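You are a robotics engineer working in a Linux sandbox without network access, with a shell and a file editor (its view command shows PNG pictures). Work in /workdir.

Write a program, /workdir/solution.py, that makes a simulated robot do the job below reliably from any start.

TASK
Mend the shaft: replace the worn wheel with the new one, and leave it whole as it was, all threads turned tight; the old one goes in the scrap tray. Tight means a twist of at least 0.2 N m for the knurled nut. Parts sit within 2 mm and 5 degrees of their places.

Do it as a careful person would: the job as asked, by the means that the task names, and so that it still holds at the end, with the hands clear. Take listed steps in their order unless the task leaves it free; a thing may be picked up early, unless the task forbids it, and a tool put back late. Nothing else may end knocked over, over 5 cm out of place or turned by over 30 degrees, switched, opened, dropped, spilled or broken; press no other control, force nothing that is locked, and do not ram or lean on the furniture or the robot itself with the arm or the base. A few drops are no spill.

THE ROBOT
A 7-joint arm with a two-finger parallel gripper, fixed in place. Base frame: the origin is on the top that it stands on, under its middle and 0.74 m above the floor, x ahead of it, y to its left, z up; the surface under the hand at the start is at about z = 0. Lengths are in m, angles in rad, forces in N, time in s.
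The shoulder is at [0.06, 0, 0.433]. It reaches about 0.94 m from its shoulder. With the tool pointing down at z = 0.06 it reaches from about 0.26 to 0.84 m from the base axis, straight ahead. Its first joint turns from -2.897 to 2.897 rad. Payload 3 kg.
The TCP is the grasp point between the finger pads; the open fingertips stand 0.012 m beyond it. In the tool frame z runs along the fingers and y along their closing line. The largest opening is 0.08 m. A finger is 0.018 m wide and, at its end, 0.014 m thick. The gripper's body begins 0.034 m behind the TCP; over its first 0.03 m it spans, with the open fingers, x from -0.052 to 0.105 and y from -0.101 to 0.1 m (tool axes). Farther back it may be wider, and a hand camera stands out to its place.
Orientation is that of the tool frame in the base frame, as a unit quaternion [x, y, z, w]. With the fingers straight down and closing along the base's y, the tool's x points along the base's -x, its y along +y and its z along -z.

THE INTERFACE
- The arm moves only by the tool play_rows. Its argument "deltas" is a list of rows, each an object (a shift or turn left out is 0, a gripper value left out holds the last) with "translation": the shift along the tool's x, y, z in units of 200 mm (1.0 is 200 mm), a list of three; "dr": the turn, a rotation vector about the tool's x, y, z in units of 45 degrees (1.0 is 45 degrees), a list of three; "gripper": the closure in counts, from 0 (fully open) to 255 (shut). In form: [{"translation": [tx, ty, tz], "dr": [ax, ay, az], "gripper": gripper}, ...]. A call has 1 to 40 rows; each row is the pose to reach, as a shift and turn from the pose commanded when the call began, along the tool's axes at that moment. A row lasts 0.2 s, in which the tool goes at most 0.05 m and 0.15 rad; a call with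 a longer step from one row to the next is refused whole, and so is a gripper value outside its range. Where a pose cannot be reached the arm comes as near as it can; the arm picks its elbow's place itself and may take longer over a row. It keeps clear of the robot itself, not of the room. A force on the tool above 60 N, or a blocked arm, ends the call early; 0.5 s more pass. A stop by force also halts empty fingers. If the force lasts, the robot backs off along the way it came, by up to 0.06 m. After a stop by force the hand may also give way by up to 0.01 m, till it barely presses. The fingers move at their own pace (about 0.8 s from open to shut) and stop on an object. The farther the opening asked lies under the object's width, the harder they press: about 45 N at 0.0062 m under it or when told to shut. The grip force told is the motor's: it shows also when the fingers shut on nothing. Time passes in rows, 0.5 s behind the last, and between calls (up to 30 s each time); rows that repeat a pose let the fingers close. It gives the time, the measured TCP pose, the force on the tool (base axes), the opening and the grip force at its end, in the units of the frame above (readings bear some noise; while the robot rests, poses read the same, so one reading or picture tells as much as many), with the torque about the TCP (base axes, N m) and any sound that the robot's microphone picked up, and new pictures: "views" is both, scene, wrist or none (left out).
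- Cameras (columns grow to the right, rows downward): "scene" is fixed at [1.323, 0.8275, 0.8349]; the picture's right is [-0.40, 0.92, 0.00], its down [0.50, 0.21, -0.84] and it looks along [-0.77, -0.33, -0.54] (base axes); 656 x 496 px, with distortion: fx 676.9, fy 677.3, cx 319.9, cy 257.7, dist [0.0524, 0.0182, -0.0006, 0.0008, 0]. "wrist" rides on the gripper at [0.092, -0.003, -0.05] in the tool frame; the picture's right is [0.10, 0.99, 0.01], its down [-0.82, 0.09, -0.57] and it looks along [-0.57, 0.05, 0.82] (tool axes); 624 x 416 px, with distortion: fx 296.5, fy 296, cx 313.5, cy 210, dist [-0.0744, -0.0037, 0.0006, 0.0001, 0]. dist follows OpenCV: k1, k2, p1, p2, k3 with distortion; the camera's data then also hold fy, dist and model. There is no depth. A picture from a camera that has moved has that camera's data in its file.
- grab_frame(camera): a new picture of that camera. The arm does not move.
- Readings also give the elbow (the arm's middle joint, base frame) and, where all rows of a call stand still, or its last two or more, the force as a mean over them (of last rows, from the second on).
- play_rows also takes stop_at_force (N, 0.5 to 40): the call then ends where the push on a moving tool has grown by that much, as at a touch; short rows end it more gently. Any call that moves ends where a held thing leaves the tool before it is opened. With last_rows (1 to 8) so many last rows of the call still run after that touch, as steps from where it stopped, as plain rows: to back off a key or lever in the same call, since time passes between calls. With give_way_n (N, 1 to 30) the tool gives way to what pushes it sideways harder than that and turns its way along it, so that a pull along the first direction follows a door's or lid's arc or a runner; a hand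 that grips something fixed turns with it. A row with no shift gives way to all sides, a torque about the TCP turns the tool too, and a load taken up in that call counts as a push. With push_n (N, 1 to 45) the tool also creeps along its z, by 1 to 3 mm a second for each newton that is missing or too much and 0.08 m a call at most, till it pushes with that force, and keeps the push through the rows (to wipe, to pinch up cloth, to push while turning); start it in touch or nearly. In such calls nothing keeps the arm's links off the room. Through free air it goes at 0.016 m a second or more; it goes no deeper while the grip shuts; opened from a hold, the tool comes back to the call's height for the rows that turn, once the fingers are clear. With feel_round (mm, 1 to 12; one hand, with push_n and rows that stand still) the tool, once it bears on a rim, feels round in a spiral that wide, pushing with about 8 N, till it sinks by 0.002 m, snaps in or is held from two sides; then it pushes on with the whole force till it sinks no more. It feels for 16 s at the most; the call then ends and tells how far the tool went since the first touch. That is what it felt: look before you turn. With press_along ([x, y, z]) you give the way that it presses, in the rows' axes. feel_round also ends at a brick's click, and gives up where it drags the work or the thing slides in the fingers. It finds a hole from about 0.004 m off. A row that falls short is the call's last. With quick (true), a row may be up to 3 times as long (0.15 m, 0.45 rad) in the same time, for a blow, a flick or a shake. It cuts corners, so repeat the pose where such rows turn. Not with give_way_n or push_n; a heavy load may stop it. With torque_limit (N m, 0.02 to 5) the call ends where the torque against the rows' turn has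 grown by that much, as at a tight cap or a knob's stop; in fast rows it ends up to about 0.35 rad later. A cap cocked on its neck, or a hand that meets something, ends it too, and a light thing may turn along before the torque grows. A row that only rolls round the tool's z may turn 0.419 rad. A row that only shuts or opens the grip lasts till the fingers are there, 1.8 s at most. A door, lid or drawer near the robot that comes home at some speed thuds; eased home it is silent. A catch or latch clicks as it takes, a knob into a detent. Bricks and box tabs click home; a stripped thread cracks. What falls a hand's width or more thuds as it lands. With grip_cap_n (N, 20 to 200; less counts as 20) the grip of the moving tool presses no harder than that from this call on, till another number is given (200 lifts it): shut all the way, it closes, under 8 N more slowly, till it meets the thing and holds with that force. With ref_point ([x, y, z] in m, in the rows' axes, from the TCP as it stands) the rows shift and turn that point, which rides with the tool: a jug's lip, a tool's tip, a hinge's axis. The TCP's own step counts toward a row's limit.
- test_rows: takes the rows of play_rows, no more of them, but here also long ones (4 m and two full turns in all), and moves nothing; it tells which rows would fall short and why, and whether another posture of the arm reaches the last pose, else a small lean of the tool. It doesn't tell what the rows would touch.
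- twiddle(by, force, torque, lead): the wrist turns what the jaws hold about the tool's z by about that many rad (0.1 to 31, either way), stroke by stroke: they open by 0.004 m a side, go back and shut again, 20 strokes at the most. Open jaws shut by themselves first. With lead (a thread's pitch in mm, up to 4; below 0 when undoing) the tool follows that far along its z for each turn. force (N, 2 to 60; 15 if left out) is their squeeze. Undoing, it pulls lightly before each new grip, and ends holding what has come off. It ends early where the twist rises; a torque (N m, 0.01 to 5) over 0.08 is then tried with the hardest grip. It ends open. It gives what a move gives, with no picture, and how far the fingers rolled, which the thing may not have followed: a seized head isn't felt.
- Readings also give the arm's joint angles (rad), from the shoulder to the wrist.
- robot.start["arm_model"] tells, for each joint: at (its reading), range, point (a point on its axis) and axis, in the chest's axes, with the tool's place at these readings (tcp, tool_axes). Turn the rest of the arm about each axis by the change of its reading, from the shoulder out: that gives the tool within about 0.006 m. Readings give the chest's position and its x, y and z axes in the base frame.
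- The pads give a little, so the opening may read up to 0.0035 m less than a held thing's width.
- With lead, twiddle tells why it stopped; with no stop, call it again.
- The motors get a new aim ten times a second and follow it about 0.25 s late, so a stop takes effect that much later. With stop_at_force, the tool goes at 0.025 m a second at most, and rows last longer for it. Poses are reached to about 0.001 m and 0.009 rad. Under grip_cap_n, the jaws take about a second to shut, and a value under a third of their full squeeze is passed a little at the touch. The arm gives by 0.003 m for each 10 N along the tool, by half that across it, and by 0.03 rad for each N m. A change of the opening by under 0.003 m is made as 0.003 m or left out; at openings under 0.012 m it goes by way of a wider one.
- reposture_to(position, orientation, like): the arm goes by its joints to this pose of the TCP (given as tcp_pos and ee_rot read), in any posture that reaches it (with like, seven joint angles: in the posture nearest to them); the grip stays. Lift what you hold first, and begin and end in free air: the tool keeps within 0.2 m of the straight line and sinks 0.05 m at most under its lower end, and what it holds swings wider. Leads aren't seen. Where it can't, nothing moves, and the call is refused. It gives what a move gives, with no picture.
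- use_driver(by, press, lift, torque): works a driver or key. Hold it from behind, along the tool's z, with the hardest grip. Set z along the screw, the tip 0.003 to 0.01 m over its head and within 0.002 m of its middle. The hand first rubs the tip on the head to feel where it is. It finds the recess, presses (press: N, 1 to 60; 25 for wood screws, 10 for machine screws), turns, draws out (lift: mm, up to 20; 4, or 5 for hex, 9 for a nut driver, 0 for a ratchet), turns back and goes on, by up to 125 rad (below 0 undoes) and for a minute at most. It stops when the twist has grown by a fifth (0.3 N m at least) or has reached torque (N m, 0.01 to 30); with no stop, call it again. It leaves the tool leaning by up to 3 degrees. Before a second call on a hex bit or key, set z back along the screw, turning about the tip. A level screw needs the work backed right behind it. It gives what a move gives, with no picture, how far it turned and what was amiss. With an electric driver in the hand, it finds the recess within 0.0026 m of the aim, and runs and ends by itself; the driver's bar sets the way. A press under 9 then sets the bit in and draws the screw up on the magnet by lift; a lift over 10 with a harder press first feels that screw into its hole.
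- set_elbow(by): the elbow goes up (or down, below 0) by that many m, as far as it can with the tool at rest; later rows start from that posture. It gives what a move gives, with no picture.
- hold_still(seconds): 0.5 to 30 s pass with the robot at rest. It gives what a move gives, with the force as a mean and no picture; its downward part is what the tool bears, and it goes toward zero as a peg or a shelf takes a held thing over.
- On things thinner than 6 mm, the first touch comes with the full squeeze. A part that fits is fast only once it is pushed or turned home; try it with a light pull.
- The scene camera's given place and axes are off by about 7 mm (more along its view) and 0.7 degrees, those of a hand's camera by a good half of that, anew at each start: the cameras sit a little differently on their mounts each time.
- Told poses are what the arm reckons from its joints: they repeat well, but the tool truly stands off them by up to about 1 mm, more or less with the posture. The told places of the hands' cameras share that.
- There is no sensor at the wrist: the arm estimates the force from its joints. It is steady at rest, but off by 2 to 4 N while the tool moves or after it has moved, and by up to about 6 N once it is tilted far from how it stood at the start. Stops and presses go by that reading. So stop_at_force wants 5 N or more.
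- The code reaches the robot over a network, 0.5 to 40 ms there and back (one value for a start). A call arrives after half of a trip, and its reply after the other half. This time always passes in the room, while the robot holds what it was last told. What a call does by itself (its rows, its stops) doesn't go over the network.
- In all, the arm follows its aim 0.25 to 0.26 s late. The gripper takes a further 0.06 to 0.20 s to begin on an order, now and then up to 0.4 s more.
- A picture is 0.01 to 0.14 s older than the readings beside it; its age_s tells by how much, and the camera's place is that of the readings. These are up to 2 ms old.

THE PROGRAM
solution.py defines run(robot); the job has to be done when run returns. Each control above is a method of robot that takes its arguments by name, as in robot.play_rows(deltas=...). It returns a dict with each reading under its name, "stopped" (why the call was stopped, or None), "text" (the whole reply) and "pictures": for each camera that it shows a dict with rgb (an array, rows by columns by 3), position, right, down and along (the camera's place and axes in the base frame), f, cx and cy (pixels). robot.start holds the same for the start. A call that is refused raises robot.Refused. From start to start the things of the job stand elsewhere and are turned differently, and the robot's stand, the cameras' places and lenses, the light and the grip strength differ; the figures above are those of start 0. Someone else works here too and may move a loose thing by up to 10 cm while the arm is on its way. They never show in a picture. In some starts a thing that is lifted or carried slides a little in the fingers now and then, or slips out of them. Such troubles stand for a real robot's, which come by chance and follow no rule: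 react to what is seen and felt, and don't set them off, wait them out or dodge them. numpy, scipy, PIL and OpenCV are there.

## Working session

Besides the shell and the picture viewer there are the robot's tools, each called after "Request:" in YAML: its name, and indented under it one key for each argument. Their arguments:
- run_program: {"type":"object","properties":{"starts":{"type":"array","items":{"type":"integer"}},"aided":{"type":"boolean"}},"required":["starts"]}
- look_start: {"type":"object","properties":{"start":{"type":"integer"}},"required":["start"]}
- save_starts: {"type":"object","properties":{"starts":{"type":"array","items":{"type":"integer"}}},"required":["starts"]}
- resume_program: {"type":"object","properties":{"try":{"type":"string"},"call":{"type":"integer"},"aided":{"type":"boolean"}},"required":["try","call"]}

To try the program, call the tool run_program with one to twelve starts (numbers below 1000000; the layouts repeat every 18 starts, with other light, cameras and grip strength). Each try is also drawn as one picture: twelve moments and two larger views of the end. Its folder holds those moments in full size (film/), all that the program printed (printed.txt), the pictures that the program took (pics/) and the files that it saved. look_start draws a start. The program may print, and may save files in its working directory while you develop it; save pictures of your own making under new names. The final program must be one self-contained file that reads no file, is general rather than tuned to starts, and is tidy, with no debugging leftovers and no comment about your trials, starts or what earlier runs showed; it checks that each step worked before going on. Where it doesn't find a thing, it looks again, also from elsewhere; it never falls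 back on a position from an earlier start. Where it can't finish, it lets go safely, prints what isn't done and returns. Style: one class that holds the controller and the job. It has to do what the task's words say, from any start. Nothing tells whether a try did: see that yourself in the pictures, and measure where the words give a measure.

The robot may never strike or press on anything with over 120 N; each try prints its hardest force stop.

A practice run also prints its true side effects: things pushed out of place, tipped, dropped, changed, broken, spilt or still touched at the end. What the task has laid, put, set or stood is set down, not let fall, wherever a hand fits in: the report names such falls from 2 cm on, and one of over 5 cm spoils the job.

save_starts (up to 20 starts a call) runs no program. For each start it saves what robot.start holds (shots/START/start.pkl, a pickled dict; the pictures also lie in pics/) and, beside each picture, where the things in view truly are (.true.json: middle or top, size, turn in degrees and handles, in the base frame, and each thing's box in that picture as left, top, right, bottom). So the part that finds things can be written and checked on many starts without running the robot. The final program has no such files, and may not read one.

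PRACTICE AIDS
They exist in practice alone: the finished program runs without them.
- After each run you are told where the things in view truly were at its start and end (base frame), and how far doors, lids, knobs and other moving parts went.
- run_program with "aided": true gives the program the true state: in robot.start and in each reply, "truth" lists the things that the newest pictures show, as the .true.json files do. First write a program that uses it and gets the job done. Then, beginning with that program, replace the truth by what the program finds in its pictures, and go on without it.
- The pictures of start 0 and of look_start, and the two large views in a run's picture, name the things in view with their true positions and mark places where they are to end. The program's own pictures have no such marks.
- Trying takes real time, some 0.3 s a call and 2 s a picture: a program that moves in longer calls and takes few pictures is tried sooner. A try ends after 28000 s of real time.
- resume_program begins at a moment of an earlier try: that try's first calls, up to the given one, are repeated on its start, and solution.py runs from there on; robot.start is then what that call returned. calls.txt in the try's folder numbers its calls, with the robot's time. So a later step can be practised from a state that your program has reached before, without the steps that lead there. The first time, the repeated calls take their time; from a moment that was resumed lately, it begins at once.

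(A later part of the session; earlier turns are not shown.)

```bash
cd /workdir && wc -l src/*.py && cat src/00_head.py src/10_motion.py src/20_plan.py
```

```text
   92 src/00_head.py
  129 src/10_motion.py
  209 src/20_plan.py
  291 src/30_vision.py
  245 src/40_find.py
  103 src/50_survey.py
  183 src/60_handle.py
  173 src/70_job.py
   42 src/dev_collect.py
   53 src/dev_drop.py
   63 src/dev_log.py
   17 src/dev_travel.py
 1600 total
"""Mends the gluer feed shaft: strips it to the worn wheel, fits the new one and builds it up."""
import cv2
import numpy as np
from scipy.optimize import least_squares
from scipy.spatial.transform import Rotation


class ShaftMender:
    """The controller and the job. A ring's place is the middle of its lower face."""

    UP = np.array([0.0, 0.0, 1.0])

    # Rings at nominal size: outer radius, thickness, colour of the side, and the bands of the
    # face as (outer radius, colour) from the rim inward, the last of them being the bore.
    RINGS = {
        "boss": (0.0215, 0.0327, "green", [(0.0215, "green")]),
        "pulley": (0.0260, 0.0152, "iron", [(0.0260, "iron")]),
        "lower spacer": (0.0162, 0.0135, "brass", [(0.0162, "brass"), (0.0102, "hole")]),
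        "worn wheel": (0.0257, 0.0173, "tan", [(0.0257, "tan"), (0.0176, "steel"), (0.0102, "hole")]),
        "new wheel": (0.0269, 0.0173, "blue", [(0.0269, "blue"), (0.0176, "steel"), (0.0102, "hole")]),
        "spacer": (0.0162, 0.0135, "brass", [(0.0162, "brass"), (0.0102, "hole")]),
        "bearing": (0.0200, 0.0115, "steel",
                    [(0.0200, "steel"), (0.0174, "black"), (0.0130, "steel"), (0.0102, "hole")]),
        "collar": (0.0148, 0.0115, "red", [(0.0148, "red"), (0.0102, "hole")]),
        "nut": (0.0178, 0.0144, "black", [(0.0178, "black"), (0.0062, "hole")]),
    }
    COLOURS = {
        "green": (58, 88, 70), "iron": (62, 60, 56), "brass": (135, 102, 32), "tan": (180, 130, 102),
        "blue": (62, 135, 168), "steel": (135, 136, 138), "red": (155, 44, 38), "black": (42, 42, 43),
        "hole": (28, 29, 28), "table": (122, 125, 122),
    }
    FIXED = ["boss", "pulley", "lower spacer"]
    UPPER = ["spacer", "bearing", "collar"]
    PUSH_FIT = "bearing"
    SHAFT = (0.0096, 0.1115)                 # radius, height of its shoulder
    STUD = (0.0058, 0.1330)                  # radius, height of its tip
    PLATE = np.array([0.0575, 0.0475, 0.008])  # half length, half width, height
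    TRAY_RIM, TRAY_FLOOR = 0.028, 0.004
    LEAFLET_HEIGHT, LEAFLET_LEAN = 0.285, 0.52
    PITCH_MM = 1.75
    TIGHT = 0.2

    # The fingers are shorter than the shaft, so rings are held with the hand leaning this far:
    # the shaft then passes between the palm and the camera.
    LEAN = np.radians(45)
    LEANS = np.radians([0, 12, 22, 31, 45])
    SWINGS = range(-120, 181, 15)            # turns of the wrist, in degrees, from camera toward the base
    HOVER = 0.045                            # height over a grip from which a ring is looked at
    SIDES = (range(-90, -44, 15), range(75, 136, 15), range(0, 31, 15))  # swings for views from three sides
    BANDS = ((0.0, 1.0), (0.33, 0.60), (0.44, 0.52))  # distances from the shoulder, ever easier to reach
    SLANTS = np.radians([(0, 0)] + [(yaw, 90) for yaw in range(0, 180, 20)]
                        + [(yaw, tilt) for tilt in (22, 45, 68) for yaw in range(0, 360, 30)])
    SEARCH_TURNS = (0.0, 0.6, -0.6, -1.3, 1.3)
    SEEN = 0.48                              # least score at which a ring counts as seen
    ATTEMPTS = 6

    # The hand as boxes in the tool frame (lower corner, upper corner).
    HAND = np.array([
        [[-0.020, -0.102, -0.060], [0.020, 0.102, -0.034]],      # palm
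        [[-0.027, -0.104, -0.112], [0.027, 0.104, -0.060]],
        [[-0.032, -0.050, -0.115], [0.032, 0.050, -0.060]],
        [[-0.053, -0.018, -0.090], [-0.030, 0.018, -0.048]],     # block at its back
        [[0.075, -0.022, -0.085], [0.113, 0.022, -0.042]],       # camera and bracket
        [[0.030, -0.012, -0.100], [0.080, 0.012, -0.068]],
        [[-0.040, -0.092, -0.160], [0.040, 0.000, -0.112]],      # nose and plug of the wrist
        [[-0.015, 0.000, -0.145], [0.015, 0.110, -0.112]],
    ])
    WRIST = ((0.046, -0.170, -0.112), (0.055, -0.260, -0.160))  # cylinders round the tool's z
    STAND = np.array([[-0.19, -0.13], [0.15, 0.20]])  # the plate that the arm stands on

    def __init__(self, robot):
        self.robot = robot
        self.arm = {key: np.array(value) for key, value in robot.start["arm_model"].items()}
        self.chest = np.array(robot.start["chest position"])
        self.shoulder = self.chest + self.arm["point"][0]
        self.read(robot.start)
        self.reset_aim()
        self.mount = np.zeros(6)             # correction of the hand camera, in its own axes
        self.axis = None                     # where the shaft stands
        self.table = 0.0
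        self.scale = 1.0
        self.plate_yaw = 0.0
        self.stack = self.FIXED + ["worn wheel"] + self.UPPER + ["nut"]
        self.loose = {}                      # places of the rings that lie about
        self.tray = None                     # middle, yaw, half sizes
        self.leaflet = np.zeros((0, 3))
        self.bare = None                     # places on the table that are free
        self.held = None
        self.held_width = 0.0
        self.held_lean = 0.0                 # the hand's lean at which the held ring is level
        self.held_true = True                # whether it sits well enough in the fingers to be fitted

    # ------------------------------------------------------------------ moving

    @staticmethod
    def require(condition, trouble):
        if not condition:
            raise RuntimeError(trouble)

    def read(self, reply):
        self.pos = np.array(reply["tcp_pos"])
        self.rot = Rotation.from_quat(reply["ee_rot"]).as_matrix()
        self.force = np.array(reply["contact_force"])
        self.torque = np.array(reply["wrist_torque"])
        self.joints = np.array(reply["joint angles"])
        self.width = reply["gripper_width"]
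        self.stopped = reply["stopped"] or ""
        return self.stopped

    def reset_aim(self):
        self.aim_pos, self.aim_rot, self.aim_checks = self.pos.copy(), self.rot.copy(), 1

    @staticmethod
    def heading(yaw):
        return np.array([np.cos(yaw), np.sin(yaw), 0.0])

    def orient(self, yaw, lean):
        """Tool axes with the camera toward yaw, and the fingers pointing that way by lean."""
        out = self.heading(yaw)
        x = np.cos(lean) * out + np.sin(lean) * self.UP
        z = np.sin(lean) * out - np.cos(lean) * self.UP
        return np.column_stack([x, np.cross(z, x), z])

    def bearing_of(self, point):
        return np.arctan2(point[1] - self.shoulder[1], point[0] - self.shoulder[0])

    def to_polar(self, pos, rot, near=0.6):
        """A pose as bearing, distance, height, the wrist's swing (near a given one) and the hand's lean."""
        bearing = self.bearing_of(pos)
        yaw = np.arctan2(rot[0, 1], -rot[1, 1])
        swing = (yaw - bearing - near) % (2 * np.pi) - np.pi + near
        distance = np.linalg.norm((pos - self.shoulder)[:2])
        return np.array([bearing, distance, pos[2], swing, np.arcsin(rot[2, 0])])

    def from_polar(self, polar):
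        bearing, distance, height, swing, lean = polar
        pos = self.shoulder + distance * self.heading(bearing)
        return np.array([pos[0], pos[1], height]), self.orient(bearing + np.pi + swing, lean)

    def arc(self, start, end):
        """Poses that go round the arm's base, from one at the wrist's present swing to another."""
        a, b = self.to_polar(*start, near=-self.joints[6]), self.to_polar(*end)
        gap = np.abs(b - a)
        length = np.linalg.norm([gap[0] * max(a[1], b[1]), gap[1], gap[2]])
        turn = np.hypot((b - a)[0] + (b - a)[3], gap[4])
        count = int(max(length / 0.03, turn / 0.12)) + 1
        return [self.from_polar(a + (b - a) * k / count) for k in range(1, count + 1)]

    @staticmethod
    def straight(corners, rot):
        """Poses with the same axes along straight lines through the corners."""
        return [(pos, rot) for a, b in zip(corners, corners[1:])
                for pos in np.linspace(a, b, int(np.ceil(np.linalg.norm(b - a) / 0.02)) + 1)[1:]]

    def line(self, pos, rot, step):
        turn = Rotation.from_matrix(self.aim_rot.T @ rot).as_rotvec()
        shift = pos - self.aim_pos
        count = int(max(min(np.linalg.norm(shift) / step, 39), np.linalg.norm(turn) / 0.12)) + 1
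        return [(self.aim_pos + shift * k / count,
                 self.aim_rot @ Rotation.from_rotvec(turn * k / count).as_matrix())
                for k in range(1, count + 1)]

    def rows(self, poses):
        """The poses as rows from the commanded one, with turns that run on past half a circle."""
        back, turn, rows = self.aim_rot.T, np.zeros(3), []
        for pos, rot in poses:
            short = Rotation.from_matrix(back @ rot).as_rotvec()
            long = short * (1 - 2 * np.pi / max(np.linalg.norm(short), 1e-9))
            turn = min(short, long, key=lambda way: np.linalg.norm(way - turn))
            rows.append({"translation": (back @ (pos - self.aim_pos) / 0.2).tolist(),
                         "dr": (turn / (np.pi / 4)).tolist()})
        return rows

    def play(self, poses, **options):
        """Runs through the poses and keeps track of the commanded one. Tells if it got there."""
        for first in range(0, len(poses), 40):
            part = poses[first:first + 40]
            origin, way = self.aim_pos, part[-1][0] - self.aim_pos
            unturned = np.allclose(self.aim_rot, part[-1][1], atol=0.01)
            self.read(self.robot.play_rows(deltas=self.rows(part), **options))
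            if not self.stopped:
                self.aim_pos, self.aim_rot = part[-1]
            elif unturned and "row's line" in self.stopped:
                self.aim_pos = origin + way * (way @ (self.pos - origin)) / max(way @ way, 1e-12)
            else:
                self.reset_aim()
            give = 1 + np.linalg.norm(self.force) / 15
            astray = (np.linalg.norm(self.aim_pos - self.pos) > 0.005 * give
                      or not np.allclose(self.aim_rot, self.rot, atol=0.04 * give))
            if astray:
                self.reset_aim()
            self.check_hold()
            if self.stopped or astray:
                return False
        return True

    def check_hold(self):
        """Notices when the held ring has left the fingers."""
        if self.held and ("left the tool" in self.stopped or self.width < self.held_width - 0.007):
            name, self.held = self.held, None
            self.loose[name] = np.r_[self.pos[:2], self.table]
            raise RuntimeError(f"the {name} slipped out of the fingers")

    def trim_aim(self):
        """In free air the readings scatter round the commanded pose, so their mean tells it."""
        self.aim_checks = min(self.aim_checks + 1, 5)
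        turn = Rotation.from_matrix(self.aim_rot.T @ self.rot).as_rotvec() / self.aim_checks
        self.aim_rot = self.aim_rot @ Rotation.from_rotvec(turn).as_matrix()
        self.aim_pos = self.aim_pos + (self.pos - self.aim_pos) / self.aim_checks

    def move(self, pos, rot=None, step=0.025, **options):
        rot = self.aim_rot if rot is None else rot
        return self.play(self.line(np.array(pos, float), rot, step), **options)

    def move_to_height(self, height, **options):
        return self.move([self.aim_pos[0], self.aim_pos[1], height], **options)

    def set_jaws(self, opening):
        counts = int(round(255 * (1 - np.clip(opening / 0.08, 0, 1))))
        if self.read(self.robot.play_rows(deltas=[{"gripper": counts}] * 2, grip_cap_n=200)):
            self.reset_aim()
    # ---------------------------------------------------------------- planning

    def forward(self, joints):
        """The tool's pose, and a point and the direction of each joint's axis."""
        rot, shift, points, axes = np.eye(3), self.chest, [], []
        turns = Rotation.from_rotvec(self.arm["axis"] * (joints - self.arm["at"])[:, None])
        for turn, point, axis in zip(turns.as_matrix(), self.arm["point"], self.arm["axis"]):
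            points.append(rot @ point + shift)
            axes.append(rot @ axis)
            rot = rot @ turn
            shift = points[-1] - rot @ point
        return (rot @ self.arm["tcp"] + shift, rot @ self.arm["tool_axes"].T,
                np.array(points), np.array(axes))

    def posture(self, pos, rot, near=None):
        """Joint angles for a pose, near given ones or with the elbow up; None if there are none."""
        bearing, _, _, swing, _ = self.to_polar(pos, rot)
        joints = np.array([bearing, 0.5, 0.0, 2.1, 0.0, 0.6, -swing]) if near is None else near
        for _ in range(30):
            at, axes_now, points, axes = self.forward(joints)
            miss = np.r_[pos - at, 0.3 * Rotation.from_matrix(rot @ axes_now.T).as_rotvec()]
            if np.linalg.norm(miss) < 0.001:
                return joints
            slope = np.c_[np.cross(axes, at - points), 0.3 * axes]
            step = slope @ np.linalg.solve(slope.T @ slope + 1e-4 * np.eye(6), miss)
            joints = np.clip(joints + step * min(1.0, 0.3 / np.abs(step).max()), *self.arm["range"].T)
        return None

    def ease(self, joints):
        """How far, in rad, a posture is from the joints' ends and from a straight arm."""
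        if joints is None:
            return -1.0
        low, high = self.arm["range"].T
        return min(np.min(joints - low), np.min(high - joints), joints[3] - 0.6)

    def outline(self, middle, yaw, half, heights):
        """Points along a level rectangle, at each of the heights."""
        run = np.linspace(-1, 1, int(max(half[:2]) / 0.004))
        one = np.ones_like(run)
        u, v = np.r_[run, run, one, -one] * half[0], np.r_[one, -one, run, run] * half[1]
        flat = np.outer(u, self.heading(yaw)) + np.outer(v, self.heading(yaw + np.pi / 2))
        return np.vstack([flat + [middle[0], middle[1], z] for z in heights])

    @staticmethod
    def circle(middle, radius, heights, count=20):
        angle = np.arange(count) * 2 * np.pi / count
        flat = radius * np.c_[np.cos(angle), np.sin(angle), np.zeros(count)]
        return np.vstack([flat + [middle[0], middle[1], z] for z in heights])

    def size(self, name):
        """A ring's radius and thickness."""
        return self.scale * np.array(self.RINGS[name][:2])

    def seat(self, below):
        """The place on the shaft on top of the given rings."""
        return np.r_[self.axis, self.table + sum(self.size(name)[1] for name in below)]

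    def tip(self):
        return self.table + self.scale * self.STUD[1]

    def obstacles(self, without=()):
        """Points on all that the arm has to keep clear of."""
        found = [self.leaflet, self.outline(self.STAND.mean(0), 0.0, np.ptp(self.STAND, axis=0) / 2,
                                            [0.07, 0.10]),
                 self.circle(self.shoulder, 0.065, np.arange(0.12, 0.4, 0.03))]
        if self.axis is not None and "shaft" not in without:
            plate = self.scale * self.PLATE
            found.append(self.outline(self.axis, self.plate_yaw, plate, [self.table + plate[2]]))
            found.append(self.circle(self.axis, self.SHAFT[0], self.tip() - np.arange(7) * 0.012, 8))
            for k, name in enumerate(self.stack):
                ends = self.seat(self.stack[:k])[2] + np.array([0, self.size(name)[1]])
                found.append(self.circle(self.axis, self.size(name)[0], ends))
        if self.tray is not None:
            found.append(self.outline(*self.tray, self.table + np.array([0.015, self.TRAY_RIM + 0.002])))
        for name, place in self.loose.items():
            if name not in without:
                radius, thickness = self.size(name)
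                found.append(self.circle(place, radius, [place[2] + thickness]))
        return np.vstack(found)

    @staticmethod
    def fingers(opening):
        """Both fingers as boxes in the tool frame."""
        side = opening / 2
        finger = np.array([[[-0.010, side, -0.010], [0.010, side + 0.015, 0.012]],
                           [[-0.011, side + 0.002, -0.022], [0.011, side + 0.021, -0.010]],
                           [[-0.011, side + 0.004, -0.034], [0.011, side + 0.027, -0.022]]])
        return np.concatenate([finger, np.sort(finger * [1, -1, 1], axis=1)])

    def clearance(self, points, pos, rot, opening, joints=None):
        """The least distance of the hand, and with joints of the forearm too, from the points."""
        boxes = np.concatenate([self.HAND, self.fingers(opening)])
        local = (points - pos) @ rot
        outside = np.maximum(np.maximum(boxes[:, None, 0] - local, local - boxes[:, None, 1]), 0)
        least = np.sqrt((outside ** 2).sum(2).min())
        for radius, low, high in self.WRIST:
            least = min(least, np.hypot(np.maximum(np.hypot(local[:, 0], local[:, 1]) - radius, 0),
                                        local[:, 2] - np.clip(local[:, 2], low, high)).min())
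        if joints is not None:
            _, _, at, axes = self.forward(joints)
            balls = np.vstack([np.linspace(at[5], at[3], 6), at[5] + np.outer([-0.07, 0.07], axes[5]),
                               (at[5] + pos - 0.21 * rot[:, 2]) / 2])
            least = min(least, np.linalg.norm(points - balls[:, None], axis=2).min() - 0.062)
        return least

    def grip_point(self, place, rot):
        """Where the TCP is when the pads hold a ring at this place, the fingertips just off its seat."""
        drop = 0.012 * abs(rot[2, 2]) + 0.009 * abs(rot[2, 0])
        return place + (drop + 0.0018) * self.UP - 0.003 * rot[:, 2] * [1, 1, 0]

    def cruise(self):
        """The TCP's height at which a held ring passes over the shaft."""
        return self.tip() + 0.04

    def way_out(self, pos, rot, height):
        """Two waypoints up from a pose: straight up at first, then outward if the base is too near."""
        low = np.r_[pos[:2], max(pos[2], self.table + 0.02 + self.HOVER)]
        high = np.r_[pos[:2], max(pos[2], height)]
        out = self.heading(self.bearing_of(pos))
        while (high - self.shoulder) @ out < 0.4 and self.ease(self.posture(high, rot)) < 0.15:
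            high = high + 0.02 * out
        return low, high

    def stance(self, place, lean, opening, without=(), swings=SWINGS):
        """The best way to hold the hand over a place: its merit (from 1 on it is roomy) and axes."""
        points = self.obstacles(without)
        points = points[np.linalg.norm((points - place)[:, :2], axis=1) < 0.4]
        best = (0.0, None)
        for swing in np.radians(swings):
            rot = self.orient(self.bearing_of(place) + np.pi + swing, lean)
            grip = self.grip_point(place, rot)
            if self.clearance(points, grip, rot, opening) < 0.002:
                continue
            joints = self.posture(grip, rot)
            ease = self.ease(joints)
            if ease <= 0:
                continue
            way = np.linspace(*self.way_out(grip, rot, self.cruise()), 5)
            room = min(self.clearance(points, grip, rot, opening, joints),
                       *(self.clearance(points, pos, rot, opening) for pos in way))
            merit = min(room / 0.012, ease / 0.2, 2.5)
            merit *= 1 + 0.1 * min(ease, 0.8) + min(room, 0.05) - 0.02 * abs(swing)
            if merit > best[0] and room > 0.002 and self.ease(self.posture(way[-1], rot)) > 0.05:
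                best = (merit, rot)
        return best

    def into_band(self, pos, band):
        """The nearest place whose distance from the shoulder lies in the band."""
        out = self.heading(self.bearing_of(pos))
        distance = (pos - self.shoulder) @ out
        return pos + (np.clip(distance, *band) - distance) * out

    def room_on_way(self, points, pos, rot):
        """The least distance from the points of the open hand and of a ring that it might hold."""
        aside = np.linalg.norm((points - pos)[:, :2], axis=1) - 0.03
        over = pos[2] - 0.017 - points[:, 2]
        return min(self.clearance(points, pos, rot, 0.08), np.hypot(np.maximum(aside, 0), np.maximum(over, 0)).min())

    def route(self, pos, rot, band):
        """Poses to above pos: up, then across within the band, at the least height that is clear."""
        points = self.obstacles()
        for height in [self.table + 0.08] * bool(self.held) + list(np.arange(self.cruise(), 0.37, 0.04)):
            start, end = self.way_out(self.aim_pos, self.aim_rot, height), self.way_out(pos, rot, height)
            first, last = self.into_band(start[1], band), self.into_band(end[1], band)
            across = (self.straight([start[1], first], self.aim_rot) + self.arc((first, self.aim_rot), (last, rot))
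                      + self.straight([last, end[1]], rot))
            room = [self.room_on_way(points, *pose) for pose in across]
            if min(room) > 0.02 or height >= self.cruise() and min(room) > min(room[0], room[-1]) - 0.002:
                break
        return self.straight([self.aim_pos, *start], self.aim_rot) + across + self.straight(end[::-1], rot)

    def in_reach(self, poses):
        some = poses[::-(len(poses) // 40 + 1)][::-1]
        return "fall short" not in self.robot.test_rows(deltas=self.rows(some))["text"]

    def take_route(self, pos, rot):
        """Goes to above pos by the most direct route that the arm can follow. Tells if it got there."""
        for band in self.BANDS:
            poses = self.route(pos, rot, band)
            if self.in_reach(poses):
                return self.play(poses)
        return False

    def travel(self, pos, rot):
        """Goes over everything to a pose in free air, from a new posture if the present one falls short."""
        if not self.take_route(pos, rot):
            self.reposture(pos, rot)
            self.require(self.take_route(pos, rot), "the arm does not get to a place")
        self.trim_aim()
        if np.linalg.norm(pos - self.aim_pos) > 0.002:
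            self.require(self.move(pos, rot), "the arm was stopped on its way")
            self.trim_aim()

    def reposture(self, pos, rot):
        """High over everything, brings the arm into its usual posture for going to a pose."""
        height = self.LEAFLET_HEIGHT + 0.08
        high = self.into_band(np.r_[pos[:2], height], self.BANDS[-1])
        joints = self.posture(high, rot)
        self.require(joints is not None, "a place is out of reach")
        self.rise(height)
        self.move(self.into_band(self.aim_pos, self.BANDS[-1]))
        self.read(self.robot.reposture_to(position=high.tolist(), like=joints.tolist(),
                                          orientation=Rotation.from_matrix(rot).as_quat().tolist()))
        self.reset_aim()
        self.check_hold()

    def rise(self, height=0.0):
        way = self.way_out(self.aim_pos, self.aim_rot, max(height, self.cruise()))
        self.play(self.straight([self.aim_pos, *way], self.aim_rot))
```

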